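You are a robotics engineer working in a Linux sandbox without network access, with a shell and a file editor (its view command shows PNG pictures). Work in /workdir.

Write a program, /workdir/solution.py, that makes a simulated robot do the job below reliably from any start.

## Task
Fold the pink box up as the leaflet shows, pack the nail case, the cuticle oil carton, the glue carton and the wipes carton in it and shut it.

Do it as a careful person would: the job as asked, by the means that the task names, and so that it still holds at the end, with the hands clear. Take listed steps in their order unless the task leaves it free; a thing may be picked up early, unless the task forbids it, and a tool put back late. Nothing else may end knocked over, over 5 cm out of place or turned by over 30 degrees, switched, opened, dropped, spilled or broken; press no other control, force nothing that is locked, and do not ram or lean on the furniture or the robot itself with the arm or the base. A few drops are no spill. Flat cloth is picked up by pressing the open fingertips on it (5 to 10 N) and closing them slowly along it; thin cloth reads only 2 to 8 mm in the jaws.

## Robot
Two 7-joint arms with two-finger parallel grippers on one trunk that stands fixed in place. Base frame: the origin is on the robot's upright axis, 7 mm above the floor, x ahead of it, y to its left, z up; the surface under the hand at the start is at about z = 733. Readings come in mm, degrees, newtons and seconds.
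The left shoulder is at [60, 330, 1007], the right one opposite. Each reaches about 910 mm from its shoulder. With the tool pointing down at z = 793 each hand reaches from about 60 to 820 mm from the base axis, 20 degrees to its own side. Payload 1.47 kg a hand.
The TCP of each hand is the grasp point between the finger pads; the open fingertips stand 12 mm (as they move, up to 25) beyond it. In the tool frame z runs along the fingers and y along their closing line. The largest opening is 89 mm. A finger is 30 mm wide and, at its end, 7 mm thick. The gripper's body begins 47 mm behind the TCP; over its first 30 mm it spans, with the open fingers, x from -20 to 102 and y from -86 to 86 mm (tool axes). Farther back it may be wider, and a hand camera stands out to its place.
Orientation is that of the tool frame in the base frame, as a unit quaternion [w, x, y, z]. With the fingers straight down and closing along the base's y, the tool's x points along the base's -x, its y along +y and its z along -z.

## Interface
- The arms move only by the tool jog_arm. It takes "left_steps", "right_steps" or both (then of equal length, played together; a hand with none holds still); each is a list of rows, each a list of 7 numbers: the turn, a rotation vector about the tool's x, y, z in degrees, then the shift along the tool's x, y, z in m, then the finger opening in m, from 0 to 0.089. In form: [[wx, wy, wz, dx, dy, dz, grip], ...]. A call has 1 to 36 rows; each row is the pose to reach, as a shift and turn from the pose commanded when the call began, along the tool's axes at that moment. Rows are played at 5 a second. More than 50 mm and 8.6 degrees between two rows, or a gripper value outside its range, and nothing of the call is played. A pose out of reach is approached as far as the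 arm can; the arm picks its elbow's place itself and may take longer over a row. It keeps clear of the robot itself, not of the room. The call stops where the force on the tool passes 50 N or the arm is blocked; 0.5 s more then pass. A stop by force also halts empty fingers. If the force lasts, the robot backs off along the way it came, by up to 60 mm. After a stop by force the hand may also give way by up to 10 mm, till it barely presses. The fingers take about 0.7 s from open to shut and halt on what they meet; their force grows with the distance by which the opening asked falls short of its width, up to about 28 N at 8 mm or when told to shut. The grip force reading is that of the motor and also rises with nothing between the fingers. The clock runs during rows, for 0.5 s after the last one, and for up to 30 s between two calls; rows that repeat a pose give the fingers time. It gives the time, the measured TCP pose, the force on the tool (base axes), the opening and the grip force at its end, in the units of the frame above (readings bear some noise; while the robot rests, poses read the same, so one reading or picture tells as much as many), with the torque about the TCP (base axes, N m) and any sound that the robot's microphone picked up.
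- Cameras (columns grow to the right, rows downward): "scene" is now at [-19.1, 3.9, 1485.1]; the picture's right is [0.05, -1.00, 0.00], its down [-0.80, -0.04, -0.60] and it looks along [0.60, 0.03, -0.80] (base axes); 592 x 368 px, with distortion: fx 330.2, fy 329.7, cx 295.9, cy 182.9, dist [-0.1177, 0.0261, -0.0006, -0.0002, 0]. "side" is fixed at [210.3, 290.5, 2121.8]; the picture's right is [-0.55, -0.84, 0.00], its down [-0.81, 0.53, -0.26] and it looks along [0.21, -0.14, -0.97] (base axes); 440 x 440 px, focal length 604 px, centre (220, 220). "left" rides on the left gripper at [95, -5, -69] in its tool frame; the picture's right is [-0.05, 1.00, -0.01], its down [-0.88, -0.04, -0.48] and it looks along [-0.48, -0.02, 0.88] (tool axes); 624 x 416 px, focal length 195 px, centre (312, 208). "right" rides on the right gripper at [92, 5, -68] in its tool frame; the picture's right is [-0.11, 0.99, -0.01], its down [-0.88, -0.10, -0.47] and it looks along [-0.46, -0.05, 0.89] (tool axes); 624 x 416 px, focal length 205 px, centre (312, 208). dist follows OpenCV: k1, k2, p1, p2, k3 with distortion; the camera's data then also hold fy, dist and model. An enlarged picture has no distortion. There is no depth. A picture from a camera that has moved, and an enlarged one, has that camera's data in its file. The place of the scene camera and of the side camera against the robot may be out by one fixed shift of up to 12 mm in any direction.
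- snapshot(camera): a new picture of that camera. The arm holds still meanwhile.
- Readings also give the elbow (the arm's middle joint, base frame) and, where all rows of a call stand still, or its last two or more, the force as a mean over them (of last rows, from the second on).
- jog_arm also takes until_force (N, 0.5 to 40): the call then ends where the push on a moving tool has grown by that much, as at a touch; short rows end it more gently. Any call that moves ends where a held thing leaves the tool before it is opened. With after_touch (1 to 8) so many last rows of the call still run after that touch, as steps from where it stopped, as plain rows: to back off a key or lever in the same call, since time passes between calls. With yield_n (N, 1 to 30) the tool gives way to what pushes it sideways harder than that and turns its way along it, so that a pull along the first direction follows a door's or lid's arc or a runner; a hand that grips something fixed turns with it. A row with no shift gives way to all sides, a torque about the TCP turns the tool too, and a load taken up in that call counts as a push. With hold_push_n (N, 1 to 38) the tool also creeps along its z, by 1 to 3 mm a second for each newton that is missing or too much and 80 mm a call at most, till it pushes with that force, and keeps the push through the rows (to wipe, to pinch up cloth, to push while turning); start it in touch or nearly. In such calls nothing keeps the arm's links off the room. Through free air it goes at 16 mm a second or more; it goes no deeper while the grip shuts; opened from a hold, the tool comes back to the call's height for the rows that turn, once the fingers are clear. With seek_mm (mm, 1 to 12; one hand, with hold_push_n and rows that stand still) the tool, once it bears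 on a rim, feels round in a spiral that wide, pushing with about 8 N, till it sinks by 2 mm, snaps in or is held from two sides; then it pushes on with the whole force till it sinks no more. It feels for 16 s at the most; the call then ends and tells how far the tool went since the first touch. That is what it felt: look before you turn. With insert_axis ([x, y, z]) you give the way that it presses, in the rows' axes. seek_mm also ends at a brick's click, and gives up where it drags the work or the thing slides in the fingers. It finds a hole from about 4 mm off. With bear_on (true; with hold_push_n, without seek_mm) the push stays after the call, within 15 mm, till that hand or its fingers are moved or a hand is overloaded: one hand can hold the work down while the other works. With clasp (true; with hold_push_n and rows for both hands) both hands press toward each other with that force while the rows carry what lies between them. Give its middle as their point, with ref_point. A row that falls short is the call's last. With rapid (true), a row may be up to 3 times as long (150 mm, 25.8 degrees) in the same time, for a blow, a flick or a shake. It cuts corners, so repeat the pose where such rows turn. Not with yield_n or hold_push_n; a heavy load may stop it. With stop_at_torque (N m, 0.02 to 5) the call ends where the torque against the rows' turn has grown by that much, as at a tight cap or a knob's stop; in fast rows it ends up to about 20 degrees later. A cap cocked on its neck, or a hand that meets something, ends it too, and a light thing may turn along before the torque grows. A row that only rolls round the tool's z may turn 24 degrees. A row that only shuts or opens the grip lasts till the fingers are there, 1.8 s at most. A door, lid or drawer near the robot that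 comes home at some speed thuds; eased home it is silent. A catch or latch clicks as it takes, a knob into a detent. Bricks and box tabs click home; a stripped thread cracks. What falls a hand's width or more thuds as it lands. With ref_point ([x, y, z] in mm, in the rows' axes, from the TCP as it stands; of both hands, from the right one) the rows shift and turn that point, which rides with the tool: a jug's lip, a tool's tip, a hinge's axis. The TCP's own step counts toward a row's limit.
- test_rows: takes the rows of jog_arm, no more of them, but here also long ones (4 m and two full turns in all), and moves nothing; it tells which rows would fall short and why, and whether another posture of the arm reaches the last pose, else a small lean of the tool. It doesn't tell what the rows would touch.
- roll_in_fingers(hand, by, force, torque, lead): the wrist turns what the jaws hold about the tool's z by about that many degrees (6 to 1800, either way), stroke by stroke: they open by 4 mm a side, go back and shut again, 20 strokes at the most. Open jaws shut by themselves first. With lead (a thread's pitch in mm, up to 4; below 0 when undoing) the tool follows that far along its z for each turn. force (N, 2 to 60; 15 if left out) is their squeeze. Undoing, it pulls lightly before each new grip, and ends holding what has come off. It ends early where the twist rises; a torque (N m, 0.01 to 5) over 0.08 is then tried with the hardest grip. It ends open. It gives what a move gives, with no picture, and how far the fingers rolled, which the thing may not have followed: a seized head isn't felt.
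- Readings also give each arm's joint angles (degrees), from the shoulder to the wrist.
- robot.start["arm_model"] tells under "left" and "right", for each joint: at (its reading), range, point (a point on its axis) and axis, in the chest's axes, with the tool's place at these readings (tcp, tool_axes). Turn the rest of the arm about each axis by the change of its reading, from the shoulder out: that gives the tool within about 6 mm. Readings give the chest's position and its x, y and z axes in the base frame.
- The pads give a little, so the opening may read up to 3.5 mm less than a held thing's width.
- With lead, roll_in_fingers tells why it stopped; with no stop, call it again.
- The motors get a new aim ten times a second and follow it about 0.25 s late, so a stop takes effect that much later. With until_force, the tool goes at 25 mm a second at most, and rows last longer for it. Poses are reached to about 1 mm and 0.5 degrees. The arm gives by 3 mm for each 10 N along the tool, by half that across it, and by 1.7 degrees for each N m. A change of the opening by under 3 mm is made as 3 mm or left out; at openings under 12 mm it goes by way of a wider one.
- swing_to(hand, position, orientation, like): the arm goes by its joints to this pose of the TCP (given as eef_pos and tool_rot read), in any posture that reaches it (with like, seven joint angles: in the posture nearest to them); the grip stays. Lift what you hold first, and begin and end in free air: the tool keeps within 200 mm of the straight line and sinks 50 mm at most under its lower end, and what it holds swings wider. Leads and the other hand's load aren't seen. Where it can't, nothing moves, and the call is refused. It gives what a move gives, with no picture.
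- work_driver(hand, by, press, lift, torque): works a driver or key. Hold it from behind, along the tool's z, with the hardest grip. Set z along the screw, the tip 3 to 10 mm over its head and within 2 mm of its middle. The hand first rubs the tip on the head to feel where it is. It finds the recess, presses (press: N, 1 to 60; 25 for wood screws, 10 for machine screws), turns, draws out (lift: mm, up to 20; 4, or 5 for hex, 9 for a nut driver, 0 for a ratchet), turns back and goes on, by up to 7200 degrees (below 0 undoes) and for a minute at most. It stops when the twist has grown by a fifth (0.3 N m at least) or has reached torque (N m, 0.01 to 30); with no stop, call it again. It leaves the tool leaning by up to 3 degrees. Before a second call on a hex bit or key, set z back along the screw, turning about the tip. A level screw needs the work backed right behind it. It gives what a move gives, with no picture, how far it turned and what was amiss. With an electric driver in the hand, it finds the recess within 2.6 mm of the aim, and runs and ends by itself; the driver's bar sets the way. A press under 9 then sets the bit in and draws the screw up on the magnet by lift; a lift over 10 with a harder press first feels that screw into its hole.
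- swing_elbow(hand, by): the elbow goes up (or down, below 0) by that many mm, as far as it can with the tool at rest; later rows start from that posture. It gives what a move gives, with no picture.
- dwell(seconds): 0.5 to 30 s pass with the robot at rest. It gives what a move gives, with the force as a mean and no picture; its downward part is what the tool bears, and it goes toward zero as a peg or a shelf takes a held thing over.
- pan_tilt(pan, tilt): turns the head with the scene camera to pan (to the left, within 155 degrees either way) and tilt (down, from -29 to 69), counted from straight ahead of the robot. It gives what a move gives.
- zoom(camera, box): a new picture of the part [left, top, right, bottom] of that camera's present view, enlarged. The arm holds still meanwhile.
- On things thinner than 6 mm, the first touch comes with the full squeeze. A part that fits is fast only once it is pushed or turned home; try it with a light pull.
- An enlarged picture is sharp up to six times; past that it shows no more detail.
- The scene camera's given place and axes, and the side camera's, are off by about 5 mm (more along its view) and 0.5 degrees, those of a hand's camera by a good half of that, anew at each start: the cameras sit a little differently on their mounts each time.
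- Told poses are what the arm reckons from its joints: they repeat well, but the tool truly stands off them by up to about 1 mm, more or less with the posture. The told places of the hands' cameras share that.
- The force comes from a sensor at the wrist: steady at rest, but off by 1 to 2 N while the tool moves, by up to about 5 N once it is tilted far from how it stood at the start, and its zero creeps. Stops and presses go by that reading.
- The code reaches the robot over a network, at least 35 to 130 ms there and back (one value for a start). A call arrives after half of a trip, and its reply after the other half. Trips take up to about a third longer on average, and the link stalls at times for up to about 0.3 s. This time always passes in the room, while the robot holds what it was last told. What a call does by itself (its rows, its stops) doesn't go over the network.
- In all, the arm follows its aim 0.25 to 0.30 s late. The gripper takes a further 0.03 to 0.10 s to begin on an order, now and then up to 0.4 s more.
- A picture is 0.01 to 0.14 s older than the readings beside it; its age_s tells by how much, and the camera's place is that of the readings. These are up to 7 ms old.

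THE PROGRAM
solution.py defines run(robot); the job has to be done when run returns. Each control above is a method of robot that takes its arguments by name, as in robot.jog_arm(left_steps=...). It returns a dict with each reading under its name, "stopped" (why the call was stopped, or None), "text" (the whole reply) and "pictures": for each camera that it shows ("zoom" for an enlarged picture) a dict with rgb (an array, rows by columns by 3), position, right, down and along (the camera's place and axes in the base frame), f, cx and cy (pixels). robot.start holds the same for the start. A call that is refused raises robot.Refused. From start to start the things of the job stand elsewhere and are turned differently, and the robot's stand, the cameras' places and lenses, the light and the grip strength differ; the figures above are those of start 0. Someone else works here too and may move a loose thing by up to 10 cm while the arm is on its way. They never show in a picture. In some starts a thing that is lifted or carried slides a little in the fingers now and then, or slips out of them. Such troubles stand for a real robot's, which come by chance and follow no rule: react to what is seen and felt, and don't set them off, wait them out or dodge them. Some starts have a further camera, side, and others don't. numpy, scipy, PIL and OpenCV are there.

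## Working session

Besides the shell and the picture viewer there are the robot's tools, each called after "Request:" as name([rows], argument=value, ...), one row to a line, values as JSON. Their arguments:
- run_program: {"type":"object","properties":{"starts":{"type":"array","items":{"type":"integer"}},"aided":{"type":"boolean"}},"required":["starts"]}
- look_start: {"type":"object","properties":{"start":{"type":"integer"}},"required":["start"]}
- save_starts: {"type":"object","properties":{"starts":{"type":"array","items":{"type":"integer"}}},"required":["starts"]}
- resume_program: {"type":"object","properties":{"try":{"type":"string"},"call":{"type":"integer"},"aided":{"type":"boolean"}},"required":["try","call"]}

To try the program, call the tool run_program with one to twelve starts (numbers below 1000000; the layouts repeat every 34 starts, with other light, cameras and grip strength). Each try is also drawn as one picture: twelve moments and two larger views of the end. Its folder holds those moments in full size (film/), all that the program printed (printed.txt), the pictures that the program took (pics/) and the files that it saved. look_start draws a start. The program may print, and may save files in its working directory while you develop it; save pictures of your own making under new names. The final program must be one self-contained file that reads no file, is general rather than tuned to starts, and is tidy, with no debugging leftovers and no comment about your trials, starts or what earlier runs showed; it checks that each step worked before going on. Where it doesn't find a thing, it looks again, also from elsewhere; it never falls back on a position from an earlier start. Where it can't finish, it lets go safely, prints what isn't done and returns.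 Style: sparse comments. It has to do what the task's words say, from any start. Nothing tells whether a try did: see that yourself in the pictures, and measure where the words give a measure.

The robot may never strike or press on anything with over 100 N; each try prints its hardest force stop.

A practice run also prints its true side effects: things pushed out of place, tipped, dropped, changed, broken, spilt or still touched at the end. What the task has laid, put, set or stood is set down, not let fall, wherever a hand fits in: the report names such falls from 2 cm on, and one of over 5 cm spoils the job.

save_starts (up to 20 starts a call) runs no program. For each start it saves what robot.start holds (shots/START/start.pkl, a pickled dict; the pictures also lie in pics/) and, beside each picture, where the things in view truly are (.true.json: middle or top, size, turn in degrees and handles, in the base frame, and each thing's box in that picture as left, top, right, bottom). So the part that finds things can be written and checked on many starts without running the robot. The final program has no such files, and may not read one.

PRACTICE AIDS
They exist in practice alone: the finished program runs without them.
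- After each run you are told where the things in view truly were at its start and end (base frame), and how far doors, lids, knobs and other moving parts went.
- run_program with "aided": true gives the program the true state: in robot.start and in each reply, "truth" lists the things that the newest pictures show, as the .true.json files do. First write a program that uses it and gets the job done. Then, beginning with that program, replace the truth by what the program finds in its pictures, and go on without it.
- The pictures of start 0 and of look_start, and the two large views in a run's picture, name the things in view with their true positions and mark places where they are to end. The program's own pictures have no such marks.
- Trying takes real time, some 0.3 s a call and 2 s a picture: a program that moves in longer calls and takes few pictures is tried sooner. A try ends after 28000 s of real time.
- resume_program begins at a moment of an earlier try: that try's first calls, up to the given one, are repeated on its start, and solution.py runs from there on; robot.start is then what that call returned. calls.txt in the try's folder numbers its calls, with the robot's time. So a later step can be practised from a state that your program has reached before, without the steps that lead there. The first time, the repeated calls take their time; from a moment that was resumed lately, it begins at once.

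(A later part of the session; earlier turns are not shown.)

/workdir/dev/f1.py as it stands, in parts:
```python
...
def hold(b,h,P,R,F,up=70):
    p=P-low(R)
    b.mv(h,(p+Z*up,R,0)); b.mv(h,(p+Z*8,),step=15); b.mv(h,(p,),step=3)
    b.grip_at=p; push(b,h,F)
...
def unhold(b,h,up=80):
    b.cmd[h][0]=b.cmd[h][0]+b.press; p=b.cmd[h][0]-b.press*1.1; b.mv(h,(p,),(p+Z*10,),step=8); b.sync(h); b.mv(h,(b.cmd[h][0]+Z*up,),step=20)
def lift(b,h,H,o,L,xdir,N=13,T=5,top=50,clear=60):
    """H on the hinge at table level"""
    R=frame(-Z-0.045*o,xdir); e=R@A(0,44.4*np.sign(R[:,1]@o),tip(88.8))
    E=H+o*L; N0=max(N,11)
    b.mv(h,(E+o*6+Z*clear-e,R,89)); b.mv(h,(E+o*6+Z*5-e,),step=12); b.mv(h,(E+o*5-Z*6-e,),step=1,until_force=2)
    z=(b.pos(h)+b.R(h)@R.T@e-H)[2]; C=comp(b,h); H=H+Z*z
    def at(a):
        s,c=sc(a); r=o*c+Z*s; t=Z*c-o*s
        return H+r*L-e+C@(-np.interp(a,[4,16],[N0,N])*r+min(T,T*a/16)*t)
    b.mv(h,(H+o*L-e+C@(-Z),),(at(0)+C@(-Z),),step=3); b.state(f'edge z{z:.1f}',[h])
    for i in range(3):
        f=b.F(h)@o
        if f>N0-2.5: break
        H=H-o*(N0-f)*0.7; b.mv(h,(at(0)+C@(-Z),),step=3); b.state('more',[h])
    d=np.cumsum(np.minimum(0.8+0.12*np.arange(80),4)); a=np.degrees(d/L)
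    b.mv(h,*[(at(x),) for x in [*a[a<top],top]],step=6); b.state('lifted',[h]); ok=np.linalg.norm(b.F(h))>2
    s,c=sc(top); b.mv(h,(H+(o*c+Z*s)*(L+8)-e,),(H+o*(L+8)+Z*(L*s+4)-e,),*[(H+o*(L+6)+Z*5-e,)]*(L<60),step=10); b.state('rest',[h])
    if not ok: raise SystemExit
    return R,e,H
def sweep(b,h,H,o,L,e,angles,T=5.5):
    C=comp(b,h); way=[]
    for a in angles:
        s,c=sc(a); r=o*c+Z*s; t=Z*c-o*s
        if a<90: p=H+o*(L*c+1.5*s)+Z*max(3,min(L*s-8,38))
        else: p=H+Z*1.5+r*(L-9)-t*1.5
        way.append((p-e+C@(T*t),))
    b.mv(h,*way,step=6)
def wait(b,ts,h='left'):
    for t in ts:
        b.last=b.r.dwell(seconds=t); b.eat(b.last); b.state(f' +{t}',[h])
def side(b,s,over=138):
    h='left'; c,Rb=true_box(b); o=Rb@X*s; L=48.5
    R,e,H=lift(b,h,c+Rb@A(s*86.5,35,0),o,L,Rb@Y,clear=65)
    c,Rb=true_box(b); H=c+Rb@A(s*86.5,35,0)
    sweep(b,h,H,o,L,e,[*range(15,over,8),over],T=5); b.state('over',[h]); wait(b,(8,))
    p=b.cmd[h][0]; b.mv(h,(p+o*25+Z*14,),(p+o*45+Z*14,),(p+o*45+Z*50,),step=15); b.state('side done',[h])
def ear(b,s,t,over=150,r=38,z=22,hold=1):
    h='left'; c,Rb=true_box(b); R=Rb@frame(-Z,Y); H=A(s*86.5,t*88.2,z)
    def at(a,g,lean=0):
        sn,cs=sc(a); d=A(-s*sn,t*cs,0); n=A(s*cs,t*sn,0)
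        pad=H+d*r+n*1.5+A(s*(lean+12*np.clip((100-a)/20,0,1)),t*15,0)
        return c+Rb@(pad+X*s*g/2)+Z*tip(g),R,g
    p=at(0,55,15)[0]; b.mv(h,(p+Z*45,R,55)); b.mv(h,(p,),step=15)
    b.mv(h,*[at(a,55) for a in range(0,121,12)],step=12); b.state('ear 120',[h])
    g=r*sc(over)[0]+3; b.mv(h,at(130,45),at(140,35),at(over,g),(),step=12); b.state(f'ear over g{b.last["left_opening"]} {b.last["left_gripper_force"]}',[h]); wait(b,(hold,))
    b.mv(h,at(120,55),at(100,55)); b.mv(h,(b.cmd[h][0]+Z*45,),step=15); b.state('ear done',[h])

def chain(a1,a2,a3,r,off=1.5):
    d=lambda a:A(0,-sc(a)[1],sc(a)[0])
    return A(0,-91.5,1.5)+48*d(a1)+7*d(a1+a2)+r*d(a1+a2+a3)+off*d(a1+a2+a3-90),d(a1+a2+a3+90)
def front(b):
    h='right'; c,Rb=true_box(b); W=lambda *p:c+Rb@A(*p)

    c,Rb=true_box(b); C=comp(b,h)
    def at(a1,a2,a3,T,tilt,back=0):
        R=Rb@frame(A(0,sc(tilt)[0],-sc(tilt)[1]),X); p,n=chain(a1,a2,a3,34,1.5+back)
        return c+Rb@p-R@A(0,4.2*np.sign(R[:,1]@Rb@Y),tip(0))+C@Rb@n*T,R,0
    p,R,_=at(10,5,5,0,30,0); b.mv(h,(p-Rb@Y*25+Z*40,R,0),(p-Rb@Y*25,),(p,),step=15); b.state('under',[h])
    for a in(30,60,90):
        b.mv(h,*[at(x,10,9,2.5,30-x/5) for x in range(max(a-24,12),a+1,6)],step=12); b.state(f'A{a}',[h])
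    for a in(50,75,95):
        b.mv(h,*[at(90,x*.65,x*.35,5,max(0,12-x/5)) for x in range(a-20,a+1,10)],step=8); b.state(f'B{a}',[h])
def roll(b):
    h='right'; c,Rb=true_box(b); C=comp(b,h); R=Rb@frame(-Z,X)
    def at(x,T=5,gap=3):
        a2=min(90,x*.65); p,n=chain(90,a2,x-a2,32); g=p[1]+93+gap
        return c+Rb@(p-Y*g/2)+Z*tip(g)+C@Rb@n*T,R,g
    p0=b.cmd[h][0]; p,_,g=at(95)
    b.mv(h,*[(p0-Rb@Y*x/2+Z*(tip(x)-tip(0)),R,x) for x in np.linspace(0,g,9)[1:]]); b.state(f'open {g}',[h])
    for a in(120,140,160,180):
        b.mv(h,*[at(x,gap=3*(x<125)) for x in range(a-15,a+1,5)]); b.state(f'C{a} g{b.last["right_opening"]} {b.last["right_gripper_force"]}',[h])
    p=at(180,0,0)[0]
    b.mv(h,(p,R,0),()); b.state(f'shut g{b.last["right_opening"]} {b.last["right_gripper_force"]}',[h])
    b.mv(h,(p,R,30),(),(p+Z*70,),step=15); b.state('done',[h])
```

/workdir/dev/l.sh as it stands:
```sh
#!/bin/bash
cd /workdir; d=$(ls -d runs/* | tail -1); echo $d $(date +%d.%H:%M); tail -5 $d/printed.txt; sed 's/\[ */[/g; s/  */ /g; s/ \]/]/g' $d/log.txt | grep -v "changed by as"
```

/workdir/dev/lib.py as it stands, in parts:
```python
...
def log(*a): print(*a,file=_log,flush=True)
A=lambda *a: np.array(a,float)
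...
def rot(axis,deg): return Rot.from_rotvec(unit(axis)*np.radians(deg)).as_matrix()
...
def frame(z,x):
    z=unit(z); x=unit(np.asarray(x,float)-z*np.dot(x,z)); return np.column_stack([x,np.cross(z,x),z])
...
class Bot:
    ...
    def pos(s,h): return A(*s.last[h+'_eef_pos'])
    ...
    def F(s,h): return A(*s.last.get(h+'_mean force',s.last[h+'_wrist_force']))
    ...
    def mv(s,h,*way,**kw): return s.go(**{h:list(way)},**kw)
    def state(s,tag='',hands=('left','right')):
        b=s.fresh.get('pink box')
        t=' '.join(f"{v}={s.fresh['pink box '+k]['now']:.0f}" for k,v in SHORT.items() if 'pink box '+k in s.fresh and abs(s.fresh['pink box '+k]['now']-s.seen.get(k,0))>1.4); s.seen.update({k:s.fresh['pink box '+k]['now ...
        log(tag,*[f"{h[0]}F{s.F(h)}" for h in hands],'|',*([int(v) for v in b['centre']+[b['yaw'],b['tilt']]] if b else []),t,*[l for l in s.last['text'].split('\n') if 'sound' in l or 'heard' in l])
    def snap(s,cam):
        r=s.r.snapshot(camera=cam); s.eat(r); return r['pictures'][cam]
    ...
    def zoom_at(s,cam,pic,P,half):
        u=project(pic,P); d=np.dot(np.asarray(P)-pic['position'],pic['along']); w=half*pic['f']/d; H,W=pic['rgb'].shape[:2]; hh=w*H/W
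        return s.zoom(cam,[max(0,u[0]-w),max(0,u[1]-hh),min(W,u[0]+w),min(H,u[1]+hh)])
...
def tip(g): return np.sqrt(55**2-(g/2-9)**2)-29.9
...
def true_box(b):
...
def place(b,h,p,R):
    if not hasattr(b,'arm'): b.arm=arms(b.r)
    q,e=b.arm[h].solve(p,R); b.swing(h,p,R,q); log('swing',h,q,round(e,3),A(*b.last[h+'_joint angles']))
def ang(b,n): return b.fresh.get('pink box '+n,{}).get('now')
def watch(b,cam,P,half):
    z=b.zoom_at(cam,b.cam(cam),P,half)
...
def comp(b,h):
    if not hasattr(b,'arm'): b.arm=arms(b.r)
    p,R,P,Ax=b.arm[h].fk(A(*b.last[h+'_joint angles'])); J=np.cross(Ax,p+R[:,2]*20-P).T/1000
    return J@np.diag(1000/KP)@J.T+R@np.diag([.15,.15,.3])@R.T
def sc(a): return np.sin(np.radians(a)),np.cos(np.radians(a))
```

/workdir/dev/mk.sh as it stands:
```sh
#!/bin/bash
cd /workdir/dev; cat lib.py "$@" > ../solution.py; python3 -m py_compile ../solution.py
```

```bash
cd /workdir && python3 - <<'E'
s=open('dev/f1.py').read()
a=s.index('def side'); z=s.index('def ear')
s=s[:a]+'''def side(b,s,over=152):
    h='left'; c,Rb=true_box(b); o=Rb@X*s; L=48.5
    R,e,H=lift(b,h,c+Rb@A(s*86.5,35,0),o,L,Rb@Y,clear=65)
    c,Rb=true_box(b); H=c+Rb@A(s*86.5,35,0)
    sweep(b,h,H,o,L,e,[*range(15,over,8),over],T=5); b.state('over',[h])
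    sn,cs=sc(over); p=H+Z*1.5+(o*cs+Z*sn)*(L-9)-(Z*cs-o*sn)*1.5-e
    for i in range(4): b.mv(h,(b.cmd[h][0]+(p-b.pos(h)),),(),step=2); b.state(f'{p-b.pos(h)}',[h])
    wait(b,(7,))
    b.mv(h,(p+o*25+Z*22,),(p+o*50+Z*22,),(p+o*50+Z*55,),step=10); b.state('side done',[h])
'''+s[z:]
s=s.replace("def front(b):\n    h='right'; c,Rb=true_box(b); W=lambda *p:c+Rb@A(*p)\n",'''def front(b):
    h='right'; c,Rb=true_box(b); W=lambda *p:c+Rb@A(*p)
    o=-Rb@Y; L=100.5; w=Rb@X; H=W(15,-91.5,0)
    R0=frame(-Z-0.045*o,w); e0=A(15,44.4*np.sign(R0[:,1]@o),tip(88.8)); C=np.zeros((3,3))
    def at(a,N,yaw,roll,out=0,T=1.5):
        s,c=sc(a); r=o*c+Z*s; t=Z*c-o*s; R=rot(Z,yaw)@rot(o,roll)@R0
        return H+r*(L+out-3*min(1,(a/22)**2))-R@e0+C@(-N*r+min(T,T*a/16)*t),R
    p,R=at(0,0,3,0,6); b.mv(h,(p+Z*70,R,89)); b.mv(h,(p+Z*5,),step=12); b.mv(h,(p-Z*6,),step=1,until_force=2)
    H=H+Z*(b.pos(h)+b.R(h)@e0-H)[2]; C=comp(b,h)
    b.mv(h,at(0,9,3,0),step=3); b.state('edge',[h])
    b.mv(h,*[at(a,8,3,0) for a in(.5,1,2,3,4,6,8,10)],*[at(10,8,3,r) for r in range(3,22,3)],*[at(10,7,y,21,max(0,-y*.5)) for y in(1,-1,-3,-5)],step=20); b.state('walked',[h])
    b.mv(h,*[at(x,6,-5,21,3.5) for x in np.arange(12,61,3)],step=20); b.state('up',[h])
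    b.mv(h,at(60,0,-5,21,15),(at(60,0,-5,21,15)[0]+o*60,),step=15); b.state('rest',[h])
    if ang(b,'front wall')<8: raise SystemExit
''')
s=s.replace("""b.mv(h,*[at(x,gap=3*(x<125)) for x in range(a-15,a+1,5)]); b.state(f'C{a} g{b.last["right_opening"]} {b.last["right_gripper_force"]}',[h])""","""b.mv(h,*[at(x,gap=3*(x<125)) for x in range(a-15,a+1,5)]); b.state(f'C{a} g{b.last["right_opening"]} {b.last["right_gripper_force"]}',[h])
        if b.F(h)[2]>25: raise SystemExit""").replace("def at(x,T=5,gap=3)","def at(x,T=3.5,gap=3)").replace("at(x,10,9,2.5,30-x/5)","at(x,10,9,1.5,30-x/5)").replace("x*.35,5,max","x*.35,3.5,max")
open('dev/f1.py','w').write(s)
E
cat > dev/e2.py <<'E'
def run(robot):
    b=Bot(robot); c,Rb=true_box(b); W=lambda *p:c+Rb@A(*p)
    Rr=Rb@frame(A(0,0.7,-1),X); place(b,'left',W(-90,40,200),Rb@frame(-Z,Y)); place(b,'right',W(0,-120,170),Rr)
    c,Rb=true_box(b); hold(b,'right',W(0,-25,3),Rr,Rb@A(0,0,-35))
    side(b,-1); side(b,1); ear(b,1,1,140); ear(b,-1,1,140)
    unhold(b,'right',50); c,Rb=true_box(b); hold(b,'right',W(0,-178,3),Rr,Rb@A(0,0,-20),up=40)
    ear(b,-1,-1,135); ear(b,1,-1,135)
    unhold(b,'right',50); c,Rb=true_box(b); b.mv('left',(W(0,60,150),))
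    hold(b,'left',W(0,45,3),Rb@frame(A(0,-0.45,-1),X),Rb@A(0,0,-33),up=90)
    front(b); roll(b)
    unhold(b,'left',90); b.mv('left',(W(0,200,200),)); b.mv('right',(W(0,-260,150),)); b.zoom_at('scene',b.snap('scene'),c,180)
E
sed -i 's/b.mv(h,at(130,45),at(140,35),at(over,g),(),step=12)/b.mv(h,at(60+over\/2,28+g\/2),at(over,g),(),step=12)/' dev/f1.py; dev/mk.sh f1.py e2.py; sed -i 's/d=$(ls -d runs\/\* | tail -1); echo/for d in $(ls -d runs\/* | tail -${1:-1}); do echo/; s/grep -v "changed by as"/grep -v "changed by as" | grep -E "${2:-.}"; done/' dev/l.sh; cat dev/l.sh
```

```text
#!/bin/bash
cd /workdir; for d in $(ls -d runs/* | tail -${1:-1}); do echo $d $(date +%d.%H:%M); tail -5 $d/printed.txt; sed 's/\[ */[/g; s/  */ /g; s/ \]/]/g' $d/log.txt | grep -v "changed by as" | grep -E "${2:-.}"; done
```

Request:
run_program(starts=[11,16], aided=true)

```text
start 11: the program ran to its end; ended at 180 s after 85 calls; force stops 1, the hardest at 50 N; side effects: order box is still touched; picture: runs/030_start11/film.png
truly, at the start (base frame, mm): pink box middle [520.0, 112.0, 747.0], turned 9.0 degrees; nail case middle [590.0, -166.0, 759.0], turned -146.0 degrees; pink box inside top [520.0, 113.0, 749.0], turned 9.0 degrees; cuticle oil carton middle [641.0, -227.0, 761.0], turned 46.0 degrees; glue carton middle [682.0, -267.0, 759.0], turned -102.0 degrees; wipes carton middle [693.0, -352.0, 758.0], turned 16.0 degrees; pink box left side middle [411.0, 94.0, 747.0], turned to 0.0 degrees (shut 90.0, open 0.0); pink box left back ear middle [393.0, 208.0, 747.0], turned to 0.0 degrees (shut 90.0, open 0.0); pink box left front ear middle [430.0, -22.0, 747.0], turned to -0.0 degrees (shut 90.0, open 0.0); pink box back wall middle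 [502.0, 226.0, 747.0], turned to -0.0 degrees (shut 90.0, open 0.0); pink box front wall middle [539.0, -3.0, 747.0], turned to -0.0 degrees (shut 90.0, open 0.0); pink box wall top middle [543.0, -30.0, 747.0], turned to -0.0 degrees (shut 90.0, open 0.0); pink box right side middle [630.0, 129.0, 747.0], turned to 0.0 degrees (shut 90.0, open 0.0); pink box inner wall middle [547.0, -56.0, 747.0], turned to 0.0 degrees (shut 90.0, open 0.0); pink box right back ear middle [612.0, 243.0, 747.0], turned to 0.0 degrees (shut 90.0, open 0.0); pink box right front ear middle [648.0, 13.0, 747.0], turned to -0.0 degrees (shut 90.0, open 0.0)
truly, at the end (base frame, mm): pink box middle [530.0, 107.0, 747.0], turned 11.0 degrees; nail case middle [593.0, -169.0, 759.0], turned -146.0 degrees; pink box inside top [530.0, 108.0, 749.0], turned 11.0 degrees; cuticle oil carton middle [644.0, -231.0, 761.0], turned 45.0 degrees; glue carton middle [684.0, -272.0, 759.0], turned -103.0 degrees; wipes carton middle [693.0, -356.0, 758.0], turned 15.0 degrees; pink box back wall middle [508.0, 220.0, 747.0], turned to 0.0 degrees (shut 90.0, open 0.0); pink box left side middle [445.0, 90.0, 771.0], turned to 89.2 degrees (shut 90.0, open 0.0); pink box right side middle [615.0, 123.0, 771.0], turned to 90.0 degrees (shut 90.0, open 0.0); pink box inner wall middle [562.0, -61.0, 747.0], turned to 0.0 degrees (shut 90.0, open 0.0); pink box wall top middle [557.0, -34.0, 747.0], turned to -0.0 degrees (shut 90.0, open 0.0); pink box left back ear middle [421.0, 203.0, 771.0], turned to -3.1 degrees (shut 90.0, open 0.0); pink box right back ear middle [598.0, 236.0, 771.0], turned to -9.7 degrees (shut 90.0, open 0.0); pink box front wall middle [552.0, -7.0, 747.0], turned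 to 0.0 degrees (shut 90.0, open 0.0); pink box right front ear middle [640.0, 8.0, 771.0], turned to -6.6 degrees (shut 90.0, open 0.0); pink box left front ear middle [463.0, -26.0, 771.0], turned to -7.7 degrees (shut 90.0, open 0.0)
truly, parts that move: pink box left side turns from 90 (shut) to 0 (open) degrees: 0 at the start, 0 to 149.9 on the way, 89.2 at the end; pink box left back ear turns from 90 (shut) to 0 (open) degrees: 0 at the start, -42 to 1.2 on the way, -3.1 at the end; pink box left front ear turns from 90 (shut) to 0 (open) degrees: -0 at the start, -42 to -0 on the way, -7.7 at the end; pink box back wall turns from 90 (shut) to 0 (open) degrees: -0 at the start, -2.2 to -0 on the way, 0 at the end; pink box front wall turns from 90 (shut) to 0 (open) degrees: -0 at the start, -0 to 4.5 on the way, 0 at the end; pink box wall top turns from 90 (shut) to 0 (open) degrees: -0 at the start, -0.1 to -0 on the way, -0 at the end; pink box right side turns from 90 (shut) to 0 (open) degrees: 0 at the start, 0 to 152.1 on the way, 90 at the end; pink box inner wall turns from 90 (shut) to 0 (open) degrees: 0 at the start, 0 to 0.1 on the way, 0 at the end

start 16: the program ran to its end; ended at 178 s after 85 calls; force stops 0; side effects: order box is still touched; picture: runs/030_start16/film.png
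truly, at the start (base frame, mm): pink box middle [533.0, 101.0, 735.0], turned 6.0 degrees; nail case middle [695.0, -300.0, 747.0], turned -162.0 degrees; pink box inside top [533.0, 103.0, 736.0], turned 6.0 degrees; cuticle oil carton middle [753.0, -262.0, 750.0], turned 113.0 degrees; glue carton middle [776.0, -208.0, 747.0], turned -66.0 degrees; wipes carton middle [824.0, -190.0, 746.0], turned -39.0 degrees; pink box left back ear middle [412.0, 205.0, 735.0], turned to 0.0 degrees (shut 90.0, open 0.0); pink box left side middle [423.0, 90.0, 735.0], turned to 0.0 degrees (shut 90.0, open 0.0); pink box back wall middle [522.0, 216.0, 735.0], turned to -0.0 degrees (shut 90.0, open 0.0); pink box left lid wing middle [410.0, 319.0, 735.0], turned to 0.0 degrees (shut 90.0, open 0.0); pink box left front ear middle [435.0, -27.0, 735.0], turned to -0.0 degrees (shut 90.0, open 0.0); pink box lid middle [511.0, 326.0, 735.0], turned to 0.0 degrees (shut 90.0, open 0.0); pink box front wall middle [545.0, -14.0, 735.0], turned to -0.0 degrees (shut 90.0, open 0.0); pink box right back ear middle [632.0, 227.0, 735.0], turned to 0.0 degrees (shut 90.0, open 0.0); pink box right side middle [644.0, 112.0, 735.0], turned to 0.0 degrees (shut 90.0, open 0.0); pink box wall top middle [548.0, -41.0, 735.0], turned to -0.0 degrees (shut 90.0, open 0.0)
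truly, at the end (base frame, mm): pink box middle [543.0, 106.0, 735.0], turned 3.0 degrees; nail case middle [695.0, -300.0, 747.0], turned -162.0 degrees; pink box inside top [543.0, 107.0, 736.0], turned 3.0 degrees; cuticle oil carton middle [753.0, -262.0, 750.0], turned 113.0 degrees; glue carton middle [776.0, -208.0, 747.0], turned -66.0 degrees; wipes carton middle [824.0, -190.0, 746.0], turned -39.0 degrees; pink box back wall middle [538.0, 221.0, 735.0], turned to 0.0 degrees (shut 90.0, open 0.0); pink box left side middle [457.0, 102.0, 759.0], turned to 89.7 degrees (shut 90.0, open 0.0); pink box inner wall middle [551.0, -63.0, 743.0], turned to -1.0 degrees (shut 90.0, open 0.0); pink box wall top middle [550.0, -37.0, 736.0], turned to 14.6 degrees (shut 90.0, open 0.0); pink box right side middle [629.0, 110.0, 759.0], turned to 91.2 degrees (shut 90.0, open 0.0); pink box left back ear middle [447.0, 216.0, 759.0], turned to -9.0 degrees (shut 90.0, open 0.0); pink box front wall middle [549.0, -10.0, 735.0], turned to 0.3 degrees (shut 90.0, open 0.0); pink box right back ear middle [629.0, 225.0, 759.0], turned to -10.5 degrees (shut 90.0, open 0.0); pink box left front ear middle [460.0, -16.0, 759.0], turned to -3.9 degrees (shut 90.0, open 0.0); pink box right front ear middle [645.0, -5.0, 759.0], turned to -21.5 degrees (shut 90.0, open 0.0)
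truly, parts that move: pink box left back ear turns from 90 (shut) to 0 (open) degrees: 0 at the start, -45.2 to 0.4 on the way, -9 at the end; pink box left side turns from 90 (shut) to 0 (open) degrees: 0 at the start, 0 to 150.8 on the way, 89.7 at the end; pink box back wall turns from 90 (shut) to 0 (open) degrees: -0 at the start, -2.1 to 1.1 on the way, 0 at the end; pink box left lid wing turns from 90 (shut) to 0 (open) degrees: 0 at the start, 0 to 0 on the way, 0 at the end; pink box left front ear turns from 90 (shut) to 0 (open) degrees: -0 at the start, -45.3 to 1 on the way, -3.9 at the end; pink box lid turns from 90 (shut) to 0 (open) degrees: 0 at the start, 0 to 0 on the way, 0 at the end; pink box front wall turns from 90 (shut) to 0 (open) degrees: -0 at the start, -8.5 to 3.3 on the way, 0.3 at the end; pink box right back ear turns from 90 (shut) to 0 (open) degrees: 0 at the start, -58.2 to 0.2 on the way, -10.5 at the end
```

```bash
cd /workdir && dev/l.sh 2
```

```text
runs/030_start11 04.13:36
swing left [28. -9.3 -0.2 130.7 -0. 58.6 126.9] 0.0 [24.1 -9.4 3.7 130.8 0.6 58.5 126.3]
swing right [22.8 18.5 0.7 107.9 43.8 52.9 -12.5] 0.0 [24.5 18.5 -1.1 107.8 44.2 53.3 -12.7]
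hold [-0.9 0.4 -1.6] rF[-3.2 -4. 34.] | 521 112 747 9 0 
edge z-0.0 lF[-8.5 -0.6 0.2] | 521 112 747 9 0 
more lF[-11.1 -0.5 0.7] | 521 112 747 9 0 
lifted lF[-9.7 0.1 3.3] | 522 112 747 9 0 LS=48
rest lF[-0.1 0.2 -0.1] | 522 112 747 9 0 LS=20
over lF[-7.1 -0.7 10.7] | 522 112 747 8 0 LS=143 LB=-15 LF=-15
[-0.5 0.6 -0.8] lF[-8.1 -1.8 11.4] | 522 112 747 8 0 LS=147 LB=-29 LF=-29
[-0.8 0.5 -0.5] lF[-5.9 -2.9 10.6] | 522 112 747 8 0 LB=-34 LF=-34
[-1.1 0.4 -0.2] lF[-4.7 -3.1 10.8] | 523 112 747 8 0 LS=149 LB=-38 LF=-38
[-1. 0.3 -0.1] lF[-3.2 -3.9 9.6] | 523 112 747 8 0 LB=-40 LF=-40
 +7 lF[-3.1 -4.1 9.1] | 523 112 747 8 0 LB=-42 LF=-42
side done lF[0.1 0.1 -0.2] | 523 112 747 8 0 LS=89 LB=-21 LF=-21
edge z0.1 lF[9.2 2. 1.2] | 523 112 747 8 0 
more lF[12.8 2.2 0.2] | 523 112 747 8 0 
lifted lF[9.6 2. 4.1] | 522 113 747 9 0 RS=50
rest lF[0.2 0.2 0.] | 522 113 747 9 0 RS=22
over lF[4.3 1.7 9.3] | 522 113 747 9 0 RS=139 RB=-8 RF=-8
[-1.9 0.4 -1.9] lF[5.9 1. 10.4] | 522 113 747 9 0 RS=144 RB=-20 RF=-20
[-0.5 0.5 -0.5] lF[8.1 0.5 9.6] | 522 113 747 9 0 RS=146 RB=-27 RF=-27
[-0.2 0.6 0.1] lF[6.2 0. 11.5] | 522 113 747 9 0 RB=-29 RF=-29
[0.1 0.4 0.2] lF[9.5 -0.7 8.8] | 522 113 747 9 0 RB=-31 RF=-31
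 +7 lF[8.4 -1.1 7.4] | 521 113 747 9 0 RS=152 RB=-50 RF=-50
side done lF[0.2 0. -0.5] | 521 113 747 9 0 RS=90 RB=-24 RF=-24
ear 120 lF[-0.6 1.3 3.7] | 522 113 747 9 0 RS=124 RB=-4
ear over g30.0 0.3 lF[-0.1 1.9 3.7] | 522 113 747 9 0 RS=104 RB=-10
 +1 lF[-0.2 1.9 3.6] | 522 113 747 9 0 
ear done lF[-0.3 0. -0.2] | 522 113 747 9 0 RS=90
 stopped: row 3 (left hand): the force on the tool passed its limit a
ear 120 lF[-1.6 0.3 2.] | 528 102 747 13 0 LS=130 LB=0
ear over g29.7 1.3 lF[0.2 5.3 5.2] | 527 101 747 13 0 LS=123
 +1 lF[0.2 5.2 5.2] | 527 101 747 13 0 
ear done lF[0.1 0. -0.1] | 529 104 747 11 0 LS=89 LB=-3
 SHORT right [-9.1 -5.5 -23.1] [27.7, 35.4, 6.9, 102.4, 51.8, 37.0, -17.8] []
hold [-0.2 -0.3 -1.6] rF[-1.6 -0.5 19.] | 529 104 747 11 0 
ear 120 lF[1.1 -4. 3.6] | 533 107 747 10 0 LS=118 LF=-2
ear over g32.3 0.6 lF[0.8 -1.8 4.2] | 534 108 747 9 0 LS=103 LF=-5
 +1 lF[0.7 -1.9 4.1] | 534 108 747 9 0 
ear done lF[-0.2 -0.2 -0.5] | 534 108 747 9 0 LS=89 LF=-8
ear 120 lF[1.1 -5.6 3.1] | 528 110 747 11 0 RS=130 RF=0
ear over g31.7 0.9 lF[1.6 -13.6 5.2] | 528 110 747 11 0 RS=126
 +1 lF[1.5 -13.6 5.2] | 528 110 747 11 0 
ear done lF[0.1 0.2 -0.2] | 529 109 747 11 0 RS=90 RF=-7
hold [-1.2 0.1 -2.] lF[-2.6 1.4 33.] | 530 107 747 11 0 
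edge rF[-0.2 -0.9 3.4] | 530 107 747 11 0 
walked rF[-0.5 -0.3 -0.1] | 530 107 747 11 0 
up rF[-0.4 -0.3 0.3] | 530 107 747 11 0 
rest rF[-0.1 -0.1 0.2] | 530 107 747 11 0 
runs/030_start16 04.13:36
swing left [27.7 -5.6 -0.1 129. -0. 56.6 123.5] 0.0 [25.4 -5.4 2.2 128.8 0.1 56.9 123.1]
swing right [21.7 18.8 1. 109.7 45.2 50.1 -12.7] 0.0 [21.4 19. 1.2 109.4 45.2 50.4 -12.6]
hold [-0.1 0. -0.9] rF[-2.9 -2.9 34.4] | 533 101 735 6 0 
edge z-0.8 lF[-6.4 -1.1 1.3] | 535 101 735 5 0 
more lF[-14. 0. 4.3] | 535 101 735 5 0 
lifted lF[-11.1 -1. 4.5] | 536 102 735 5 0 LS=46
rest lF[0.1 -0.1 0.2] | 536 102 735 5 0 LS=19
over lF[-7.8 0.1 10.8] | 536 102 735 5 0 LS=143 LB=-16 LF=-16
[-1.1 1.4 -1.5] lF[-7. -1.8 12.6] | 536 102 735 5 0 LS=147 LB=-29 LF=-29
[-1.3 1.3 -1.] lF[-4.6 -3.8 11.6] | 536 102 735 5 0 LB=-34 LF=-34
[-0.3 1.2 0.4] lF[-4.3 -5.4 11.] | 536 102 735 5 0 LS=149 LB=-38 LF=-39
[0.1 -0.5 0.5] lF[-3.3 -6.7 9.3] | 537 102 735 5 0 LB=-41 LF=-41
 +7 lF[-3.4 -6. 9.2] | 537 102 735 5 0 LS=151 LB=-45 LF=-45
side done lF[-0.1 -0.2 -0.1] | 537 102 735 5 0 LS=90 LB=-23 LF=-23
edge z0.7 lF[10.2 0.7 0.7] | 537 102 735 5 0 
more lF[11.8 0.7 -0.2] | 536 102 735 5 0 
lifted lF[9.3 1.6 3.8] | 535 102 735 5 0 RS=49
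rest lF[0.2 0. 0.] | 535 102 735 5 0 RS=21
over lF[6.4 0.5 7.2] | 535 102 735 5 0 RS=139 RB=-9 RF=-9
[-2.2 0.5 -1.5] lF[10.1 -0.2 8.1] | 535 102 735 5 0 RS=144 RB=-22 RF=-22
[-1.1 0.5 -0.1] lF[12. -1.4 7.6] | 535 102 735 5 0 RS=147 RB=-28 RF=-28
[-0.4 -0. -0.3] lF[13.8 -1.7 6.5] | 535 102 735 5 0 RB=-30 RF=-30
[-0. -0. 0.] lF[13.2 -1.6 6.5] | 535 102 735 5 0 RB=-33 RF=-33
 +7 lF[10.4 -1.2 5.8] | 534 102 735 6 0 RS=155 RB=-58 RF=-58
side done lF[0.1 -0.1 -0.4] | 534 102 735 6 0 RS=91 RB=-28 RF=-28
ear 120 lF[-0.4 2.9 3.4] | 534 102 735 5 0 RS=130 RB=0
ear over g31.5 1.2 lF[-0.7 2.4 4.4] | 534 102 735 5 0 RS=106 RB=-10
 +1 lF[-0.1 1.8 3.6] | 534 102 735 5 0 
ear done lF[0. -0.2 -0.2] | 534 102 735 5 0 RS=91
ear 120 lF[0.3 2.9 3.7] | 535 102 735 5 0 LS=126 LB=-3
ear over g30.9 1.8 lF[0.8 2.1 4.3] | 535 102 735 5 0 LS=108 LB=-9
 +1 lF[0.7 2.3 4.3] | 535 102 735 5 0 
ear done lF[0. 0.1 -0.4] | 535 102 735 5 0 LS=90
hold [-0.2 -0.2 -0.9] rF[-1.4 -1.7 19.2] | 535 102 735 5 0 
ear 120 lF[0.3 -2.7 3.4] | 542 108 735 3 0 LS=125 LF=1
ear over g31.9 0.9 lF[1.6 -9.8 5.2] | 542 108 735 3 0 LS=116
 +1 lF[1.6 -9.9 5.3] | 542 108 735 3 0 
ear done lF[0.1 -0.2 0.1] | 542 108 735 3 0 LS=90 LF=-4
ear 120 lF[0.1 0. -0.2] | 542 108 735 3 0 RS=84 RF=-22
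ear over g30.4 1.0 lF[1.7 -0.1 0.3] | 542 108 735 3 0 RS=103 RF=-16
 +1 lF[1.6 0.4 0.3] | 542 108 735 3 0 
ear done lF[0. 0.1 -0.4] | 542 108 735 3 0 RS=91 RF=-22
hold [-5.2 0.9 -2.5] lF[-1.8 1.6 31.7] | 543 106 735 3 0 
edge rF[-0.5 -7.9 0.3] | 543 106 735 3 0 
walked rF[-0.3 -7.2 0.4] | 543 106 735 3 0 FW=3 WT=4 IW=4
up rF[0.1 -0.2 0.] | 543 106 735 3 0 FW=0 WT=15 IW=-1
rest rF[-0.1 -0.1 -0.1] | 543 106 735 3 0 
```

```bash
cd /workdir
python3 - <<'E'
s=open('dev/f1.py').read()
a=s.index('def ear'); z=s.index('def chain')
s=s[:a]+'''def ear(b,s,t,over=150,r=38,z=9,hold=1):
    h='left'; c,Rb=true_box(b); R=Rb@frame(-Z,Y); H=A(s*86.5,t*88.2,z)
    def first(a,g=45):
        sn,cs=sc(a); pad=H+A(-s*sn,t*cs,0)*42+A(s*cs,t*sn,0)*1.5+Y*t*15
        return c+Rb@(pad-X*s*g/2)+Z*tip(g),R,g
    def at(a,g):
        sn,cs=sc(a); d=A(-s*sn,t*cs,0); n=A(s*cs,t*sn,0)
        pad=H+d*r+n*1.5+A(s*12*np.clip((100-a)/20,0,1),t*15,0)
        return c+Rb@(pad+X*s*g/2)+Z*tip(g),R,g
    p=first(0,60)[0]+Rb@X*s*38; b.mv(h,(p+Z*60,R,60)); b.mv(h,(p,),step=15)
    b.mv(h,*[first(a) for a in range(0,91,10)],step=12); b.state('ear 90',[h])
    p=at(15,55)[0]; b.mv(h,first(60),first(30),(first(30)[0]+Z*50,),(p+Z*50,R,55),step=20); b.state('rest',[h]); b.mv(h,(p,),step=15)
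    b.mv(h,*[at(a,55) for a in range(24,121,12)],step=12); b.state('ear 120',[h])
    g=r*sc(over)[0]+3; b.mv(h,at(60+over/2,28+g/2),at(over,g),(),step=12); b.state(f'ear over',[h]); wait(b,(hold,))
    b.mv(h,at(120,55),at(100,55)); b.mv(h,(b.cmd[h][0]+Z*60,),step=15); b.state('ear done',[h])

'''+s[z:]
s=s.replace("""for i in range(4): b.mv(h,(b.cmd[h][0]+(p-b.pos(h)),),(),step=2); b.state(f'{p-b.pos(h)}',[h])""","""t=Z*cs-o*sn; k=comp(b,h)@t; k/=k@t
    for i in range(3): b.mv(h,(b.cmd[h][0]+k*((p-b.pos(h))@t),),(),step=2)
    b.state(f'{(p-b.pos(h))@t:.1f}',[h])""")
open('dev/f1.py','w').write(s)
s=open('dev/e2.py').read()
s=s.replace("; place(b,'left',W(-90,40,200),Rb@frame(-Z,Y)); place(b,'right',W(0,-120,170),Rr)","").replace("    c,Rb=true_box(b); hold(b,'right',W(0,-25,3),Rr,Rb@A(0,0,-35))\n","    b.press=comp(b,'right')@A(0,0,-35)\n").replace("side(b,-1); side(b,1); ","")
open('dev/e3.py','w').write(s)
E
dev/mk.sh f1.py e3.py; grep -n dwell runs/030_start16/calls.txt | head -3
```

```text
20:20 50.8 s dwell
34:34 87.9 s dwell
40:40 99.5 s dwell
```

Request:
resume_program(try="runs/030_start16", call=35, aided=true)

```text
start 16: the program ran to its end; ended at 209 s after 62 calls; force stops 0; side effects: order box is still touched; picture: runs/031_start16/film.png
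truly, at the start (base frame, mm): pink box middle [533.0, 101.0, 735.0], turned 6.0 degrees; nail case middle [695.0, -300.0, 747.0], turned -162.0 degrees; pink box inside top [533.0, 103.0, 736.0], turned 6.0 degrees; cuticle oil carton middle [753.0, -262.0, 750.0], turned 113.0 degrees; glue carton middle [776.0, -208.0, 747.0], turned -66.0 degrees; wipes carton middle [824.0, -190.0, 746.0], turned -39.0 degrees; pink box left back ear middle [412.0, 205.0, 735.0], turned to 0.0 degrees (shut 90.0, open 0.0); pink box left side middle [423.0, 90.0, 735.0], turned to 0.0 degrees (shut 90.0, open 0.0); pink box back wall middle [522.0, 216.0, 735.0], turned to -0.0 degrees (shut 90.0, open 0.0); pink box left lid wing middle [410.0, 319.0, 735.0], turned to 0.0 degrees (shut 90.0, open 0.0); pink box left front ear middle [435.0, -27.0, 735.0], turned to -0.0 degrees (shut 90.0, open 0.0); pink box lid middle [511.0, 326.0, 735.0], turned to 0.0 degrees (shut 90.0, open 0.0); pink box front wall middle [545.0, -14.0, 735.0], turned to -0.0 degrees (shut 90.0, open 0.0); pink box right back ear middle [632.0, 227.0, 735.0], turned to 0.0 degrees (shut 90.0, open 0.0); pink box right side middle [644.0, 112.0, 735.0], turned to 0.0 degrees (shut 90.0, open 0.0); pink box wall top middle [548.0, -41.0, 735.0], turned to -0.0 degrees (shut 90.0, open 0.0)
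truly, at the end (base frame, mm): pink box middle [535.0, 102.0, 735.0], turned 6.0 degrees; nail case middle [695.0, -300.0, 747.0], turned -162.0 degrees; pink box inside top [535.0, 104.0, 736.0], turned 6.0 degrees; cuticle oil carton middle [753.0, -262.0, 750.0], turned 113.0 degrees; glue carton middle [776.0, -208.0, 747.0], turned -66.0 degrees; wipes carton middle [824.0, -190.0, 746.0], turned -39.0 degrees; pink box back wall middle [524.0, 217.0, 735.0], turned to 0.0 degrees (shut 90.0, open 0.0); pink box right back ear middle [588.0, 202.0, 761.0], turned to 76.3 degrees (shut 90.0, open 0.0); pink box left back ear middle [463.0, 190.0, 762.0], turned to 76.5 degrees (shut 90.0, open 0.0); pink box right side middle [623.0, 110.0, 759.0], turned to 84.6 degrees (shut 90.0, open 0.0); pink box left side middle [446.0, 93.0, 759.0], turned to 83.0 degrees (shut 90.0, open 0.0); pink box inner wall middle [551.0, -67.0, 735.0], turned to 0.0 degrees (shut 90.0, open 0.0); pink box wall top middle [548.0, -41.0, 735.0], turned to -0.0 degrees (shut 90.0, open 0.0); pink box front wall middle [546.0, -13.0, 735.0], turned to 0.0 degrees (shut 90.0, open 0.0); pink box right front ear middle [605.0, 12.0, 762.0], turned to 73.2 degrees (shut 90.0, open 0.0); pink box left front ear middle [483.0, -1.0, 762.0], turned to 72.5 degrees (shut 90.0, open 0.0)
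truly, parts that move: pink box left back ear turns from 90 (shut) to 0 (open) degrees: 0 at the start, -45.2 to 141.1 on the way, 76.5 at the end; pink box left side turns from 90 (shut) to 0 (open) degrees: 0 at the start, 0 to 150.8 on the way, 83 at the end; pink box back wall turns from 90 (shut) to 0 (open) degrees: -0 at the start, -0 to -0 on the way, 0 at the end; pink box left lid wing turns from 90 (shut) to 0 (open) degrees: 0 at the start, 0 to 0 on the way, 0 at the end; pink box left front ear turns from 90 (shut) to 0 (open) degrees: -0 at the start, -45.3 to 133.6 on the way, 72.5 at the end; pink box lid turns from 90 (shut) to 0 (open) degrees: 0 at the start, 0 to 0 on the way, -0 at the end; pink box front wall turns from 90 (shut) to 0 (open) degrees: -0 at the start, -0.2 to 0.1 on the way, 0 at the end; pink box right back ear turns from 90 (shut) to 0 (open) degrees: 0 at the start, -58.2 to 140.1 on the way, 76.3 at the end
```

```bash
cd /workdir && dev/l.sh
```

```text
runs/031_start16 04.13:43
ear 90 lF[-0.4 0.8 0.5] | 534 102 735 6 0 LS=90 RS=90 LB=-23 RB=91 LF=-23 RF=-28
rest lF[-0.1 -0.2 -0.3] | 534 102 735 6 0 RB=46
ear 120 lF[-0.3 0.2 0.3] | 534 102 735 6 0 RB=120
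ear over lF[0.1 0.7 -0.2] | 534 102 735 6 0 RB=140
 +1 lF[0.3 0.6 0.] | 534 102 735 6 0 
ear done lF[0. 0. -0.4] | 534 102 735 6 0 RS=85 RB=76
ear 90 lF[0.1 0.6 0.3] | 534 102 735 6 0 LB=92
rest lF[0. 0.1 -0.3] | 534 102 735 6 0 LS=88 LB=47
ear 120 lF[0.4 0.3 0.] | 534 102 735 6 0 LB=121
ear over lF[-0.2 0.8 -0.5] | 534 102 735 6 0 LB=141
 +1 lF[-0.3 0.5 -0.7] | 534 102 735 6 0 
ear done lF[0.2 0. -0.4] | 534 102 735 6 0 LS=83 LB=77
hold [0.6 -0.5 -1.] rF[-1.8 -1.9 19.9] | 535 102 735 6 0 
ear 90 lF[0.4 -0.6 -0.2] | 535 102 735 6 0 LS=88 LF=90
rest lF[0.6 0. -0.1] | 535 102 735 6 0 LF=44
ear 120 lF[0.3 -0.8 -0.2] | 535 102 735 6 0 LF=118
ear over lF[-0.8 -1.4 -0.5] | 535 102 735 6 0 LF=134
 +1 lF[-0.9 -1.1 -0.7] | 535 102 735 6 0 
ear done lF[-0.1 0.2 -0.2] | 535 102 735 6 0 LS=83 LF=72
ear 90 lF[0.3 -0.9 -0.4] | 535 102 735 6 0 RS=89 RF=89
rest lF[0.1 0. 0.] | 535 102 735 6 0 RF=43
ear 120 lF[0.2 -1. -0.1] | 535 102 735 6 0 RF=120
ear over lF[0.2 -1. 0.2] | 535 102 735 6 0 RF=134
 +1 lF[0.4 -0.5 0.] | 535 102 735 6 0 
ear done lF[0.2 0.1 -0.1] | 535 102 735 6 0 RS=85 RF=73
hold [1.1 0.2 -2.4] lF[-1.8 2. 31.4] | 535 102 735 6 0 
edge rF[0.5 -0.2 3.] | 535 102 735 6 0 
walked rF[0.2 -0.4 0.] | 535 102 735 6 0 
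up rF[0.1 -0.4 0.1] | 535 102 735 6 0 
rest rF[0. -0.1 0.] | 535 102 735 6 0 
```

```bash
cd /workdir && grep -B3 -A1 "^edge" runs/031_start16/log.txt | cut -c1-120; python3 - <<'E'
s=open('dev/f1.py').read()
s=s.replace("b.mv(h,at(120,55),at(100,55)); b.mv(h,(b.cmd[h][0]+Z*60,),step=15)","b.mv(h,at(120,40),at(100,50),at(80,55),at(55,55)); b.mv(h,(b.cmd[h][0]+Z*60,),step=15)")
s=s.replace("b.mv(h,(p+Z*5,),step=12); b.mv(h,(p-Z*6,),step=1,until_force=2)","land(b,h,p)").replace("b.mv(h,(E+o*6+Z*5-e,),step=12); b.mv(h,(E+o*5-Z*6-e,),step=1,until_force=2)","land(b,h,E+o*6-e)")
s+='''
def land(b,h,p):
    b.mv(h,(p+Z*8,),(p+Z*4,),step=12); f=b.F(h)[2]
    for d in(1,2.2,3.4,4.6):
        b.mv(h,(p-Z*d,),step=2)
        if b.F(h)[2]-f>1.5: break
    log('land',d,b.pos(h)-p,b.F(h))
'''
open('dev/f1.py','w').write(s)
E
dev/mk.sh f1.py e3.py
```

```text
ear done lF[ 0.2  0.1 -0.1] | 535 102 735 6 0 RS=85 RF=73
hold [ 1.1  0.2 -2.4] lF[-1.8  2.  31.4] | 535 102 735 6 0 
  stopped: row 7 (right hand): the force on the tool changed by as muc
edge rF[ 0.5 -0.2  3. ] | 535 102 735 6 0 
walked rF[ 0.2 -0.4  0. ] | 535 102 735 6 0 
```

Request:
resume_program(try="runs/030_start16", call=35, aided=true)

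```text
start 16: the program ran to its end; ended at 244 s after 83 calls; force stops 0; side effects: none; picture: runs/032_start16/film.png
truly, at the start (base frame, mm): pink box middle [533.0, 101.0, 735.0], turned 6.0 degrees; nail case middle [695.0, -300.0, 747.0], turned -162.0 degrees; pink box inside top [533.0, 103.0, 736.0], turned 6.0 degrees; cuticle oil carton middle [753.0, -262.0, 750.0], turned 113.0 degrees; glue carton middle [776.0, -208.0, 747.0], turned -66.0 degrees; wipes carton middle [824.0, -190.0, 746.0], turned -39.0 degrees; pink box left back ear middle [412.0, 205.0, 735.0], turned to 0.0 degrees (shut 90.0, open 0.0); pink box left side middle [423.0, 90.0, 735.0], turned to 0.0 degrees (shut 90.0, open 0.0); pink box back wall middle [522.0, 216.0, 735.0], turned to -0.0 degrees (shut 90.0, open 0.0); pink box left lid wing middle [410.0, 319.0, 735.0], turned to 0.0 degrees (shut 90.0, open 0.0); pink box left front ear middle [435.0, -27.0, 735.0], turned to -0.0 degrees (shut 90.0, open 0.0); pink box lid middle [511.0, 326.0, 735.0], turned to 0.0 degrees (shut 90.0, open 0.0); pink box front wall middle [545.0, -14.0, 735.0], turned to -0.0 degrees (shut 90.0, open 0.0); pink box right back ear middle [632.0, 227.0, 735.0], turned to 0.0 degrees (shut 90.0, open 0.0); pink box right side middle [644.0, 112.0, 735.0], turned to 0.0 degrees (shut 90.0, open 0.0); pink box wall top middle [548.0, -41.0, 735.0], turned to -0.0 degrees (shut 90.0, open 0.0)
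truly, at the end (base frame, mm): pink box middle [535.0, 102.0, 735.0], turned 5.0 degrees; nail case middle [695.0, -300.0, 747.0], turned -162.0 degrees; pink box inside top [535.0, 103.0, 737.0], turned 5.0 degrees; cuticle oil carton middle [753.0, -262.0, 750.0], turned 113.0 degrees; glue carton middle [776.0, -208.0, 747.0], turned -66.0 degrees; wipes carton middle [824.0, -190.0, 746.0], turned -39.0 degrees; pink box wall top middle [547.0, -19.0, 776.0], turned to 54.5 degrees (shut 90.0, open 0.0); pink box inner wall middle [545.0, -2.0, 796.0], turned to 26.4 degrees (shut 90.0, open 0.0); pink box lid middle [514.0, 327.0, 735.0], turned to -0.0 degrees (shut 90.0, open 0.0); pink box front wall middle [545.0, -5.0, 754.0], turned to 51.0 degrees (shut 90.0, open 0.0); pink box left back ear middle [466.0, 190.0, 759.0], turned to 76.3 degrees (shut 90.0, open 0.0); pink box right back ear middle [587.0, 202.0, 759.0], turned to 76.0 degrees (shut 90.0, open 0.0); pink box back wall middle [525.0, 217.0, 735.0], turned to 0.0 degrees (shut 90.0, open 0.0); pink box right front ear middle [601.0, 18.0, 759.0], turned to 87.2 degrees (shut 90.0, open 0.0); pink box left front ear middle [486.0, 7.0, 759.0], turned to 87.0 degrees (shut 90.0, open 0.0); pink box left lid wing middle [414.0, 321.0, 735.0], turned to 0.0 degrees (shut 90.0, open 0.0)
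truly, parts that move: pink box left back ear turns from 90 (shut) to 0 (open) degrees: 0 at the start, -22.7 to 140.8 on the way, 76.3 at the end; pink box left side turns from 90 (shut) to 0 (open) degrees: 0 at the start, 0 to 90 on the way, 89.6 at the end; pink box back wall turns from 90 (shut) to 0 (open) degrees: -0 at the start, -0 to -0 on the way, 0 at the end; pink box left lid wing turns from 90 (shut) to 0 (open) degrees: 0 at the start, 0 to 0 on the way, 0 at the end; pink box left front ear turns from 90 (shut) to 0 (open) degrees: -0 at the start, -22.7 to 132.6 on the way, 87 at the end; pink box lid turns from 90 (shut) to 0 (open) degrees: 0 at the start, 0 to 0 on the way, -0 at the end; pink box front wall turns from 90 (shut) to 0 (open) degrees: -0 at the start, -0.1 to 92.9 on the way, 51 at the end; pink box right back ear turns from 90 (shut) to 0 (open) degrees: 0 at the start, -28.3 to 140.4 on the way, 76 at the end
```

```bash
cd /workdir && dev/l.sh | grep -v -E "^(ear 120|ear 90| \+1)"
```

```text
runs/032_start16 04.13:47
rest lF[-0.1 0.1 -0.2] | 534 102 735 6 0 RB=46
ear over lF[0.1 0.5 0.1] | 534 102 735 6 0 RB=140
ear done lF[0.1 -0.2 -0.1] | 534 102 735 6 0 RB=76
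rest lF[0.1 -0.2 -0.3] | 534 102 735 6 0 LS=88 LB=45
ear over lF[-0.4 0.8 -0.4] | 534 102 735 6 0 LB=141
ear done lF[0. -0.1 -0.2] | 534 102 735 6 0 LB=76
hold [0.9 -0.1 -1.] rF[-1. -1.6 19.5] | 534 102 735 6 0 
rest lF[0.2 0. -0.2] | 534 102 735 6 0 LF=44
ear over lF[-1.1 -1.8 -0.4] | 534 102 735 6 0 LF=133
ear done lF[0.3 0.2 -0.3] | 534 102 735 6 0 LF=74
rest lF[0.2 0. -0.3] | 534 102 735 6 0 RF=44
ear over lF[0.6 -1. -0.5] | 534 102 735 6 0 RS=87 RF=135
ear done lF[0.3 0. -0.1] | 534 102 735 6 0 RF=73
hold [0.2 0.8 -2.4] lF[-4. 2.8 32.3] | 535 102 735 6 0 
land 2.2 [0.3 -0.5 0.3] [-0.3 -0.4 3.6]
edge rF[1.9 -7.5 0.3] | 535 102 735 5 0 
walked rF[1.5 -5.8 0.6] | 535 102 735 5 0 FW=4 WT=4 IW=4
up rF[0.9 -3.2 1.7] | 535 102 735 5 0 LS=82 RS=81 LF=78 RF=78 FW=43 WT=23 IW=13
rest rF[0.2 0. 0.1] | 535 102 735 5 0 LF=74 RF=73 FW=17 WT=7 IW=0
under rF[-0.1 0. 0.2] | 535 102 735 5 0 FW=22
A30 rF[-0.2 -1.9 0.3] | 535 102 735 5 0 LS=80 RS=80 FW=39 WT=14 IW=5
A60 rF[-0.4 -1.7 0.] | 535 102 735 5 0 LF=83 RF=83 FW=65
A90 rF[-0.6 -1.7 0.9] | 535 102 735 5 0 LF=93 RF=93 FW=91 WT=16 IW=7
B50 rF[-0.6 -2.5 3.4] | 535 102 735 5 0 LF=104 RF=104 FW=93 WT=31 IW=13
B75 rF[-1. -2. 5.7] | 535 102 735 5 0 LF=106 RF=106 WT=52 IW=15
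B95 rF[-4. -3.4 11.2] | 535 102 735 5 0 LS=81 RS=81 WT=47 IW=37
open 42.67519912049505 rF[-0.4 2.9 5.6] | 535 102 735 5 0 LS=84 RS=84 LF=88 RF=88 FW=81 WT=63
C120 g44.1 9.5 rF[-7.9 -6.1 17.6] | 535 102 735 5 0 LS=86 RS=86 LF=96 RF=96 FW=91 WT=68
C140 g34.0 6.8 rF[-3.6 -8. 16.6] | 535 102 735 5 0 LS=89 RS=89 LF=93 RF=93 WT=90 IW=43
C160 g28.8 15.0 rF[-0.2 3.7 9.5] | 535 102 735 5 0 LF=90 RF=90 FW=89 WT=96 IW=49
C180 g28.8 14.6 rF[0.9 9.7 10.3] | 535 102 735 5 0 
shut g28.8 15.0 rF[0.2 5.8 11.4] | 535 102 735 5 0 
done rF[0. 0. 0.4] | 535 102 735 5 0 LF=87 RF=87 FW=51 WT=54 IW=26
```

```bash
cd /workdir && tail -14 runs/032_start16/calls.txt | tr '\n' ';'; cat > dev/e4.py <<'E'
def run(robot):
    b=Bot(robot); c,Rb=true_box(b); W=lambda *p:c+Rb@A(*p); h='right'
    b.state('start'); watch(b,'right',W(0,-75,30),70); watch(b,'left',W(0,-75,30),110); b.zoom_at('scene',b.snap('scene'),W(0,-75,30),130)
    log({k:v for k,v in b.fresh['pink box inner wall'].items()})
    for g in(20,10,0):
        b.mv(h,(None,None,g),(),()); b.state(f'g{b.last["right_opening"]} {b.last["right_gripper_force"]}',[h])
    log(b.last['text'][:300])
    for i in range(4):
        b.mv(h,(b.cmd[h][0]-Z*3,None,0),()); b.state(f'g{b.last["right_opening"]} {b.last["right_gripper_force"]}',[h])
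E
dev/mk.sh f1.py e4.py
```

```text
105 222.8 s jog_arm;106 224.9 s jog_arm;107 226.8 s jog_arm;108 228.9 s jog_arm;109 230.8 s jog_arm;110 232.2 s jog_arm;111 233.2 s jog_arm;112 237.5 s jog_arm;113 239.1 s jog_arm;114 240.6 s jog_arm;115 242.4 s jog_arm;116 244.3 s jog_arm;117 244.4 s snapshot;118 244.4 s zoom;
```

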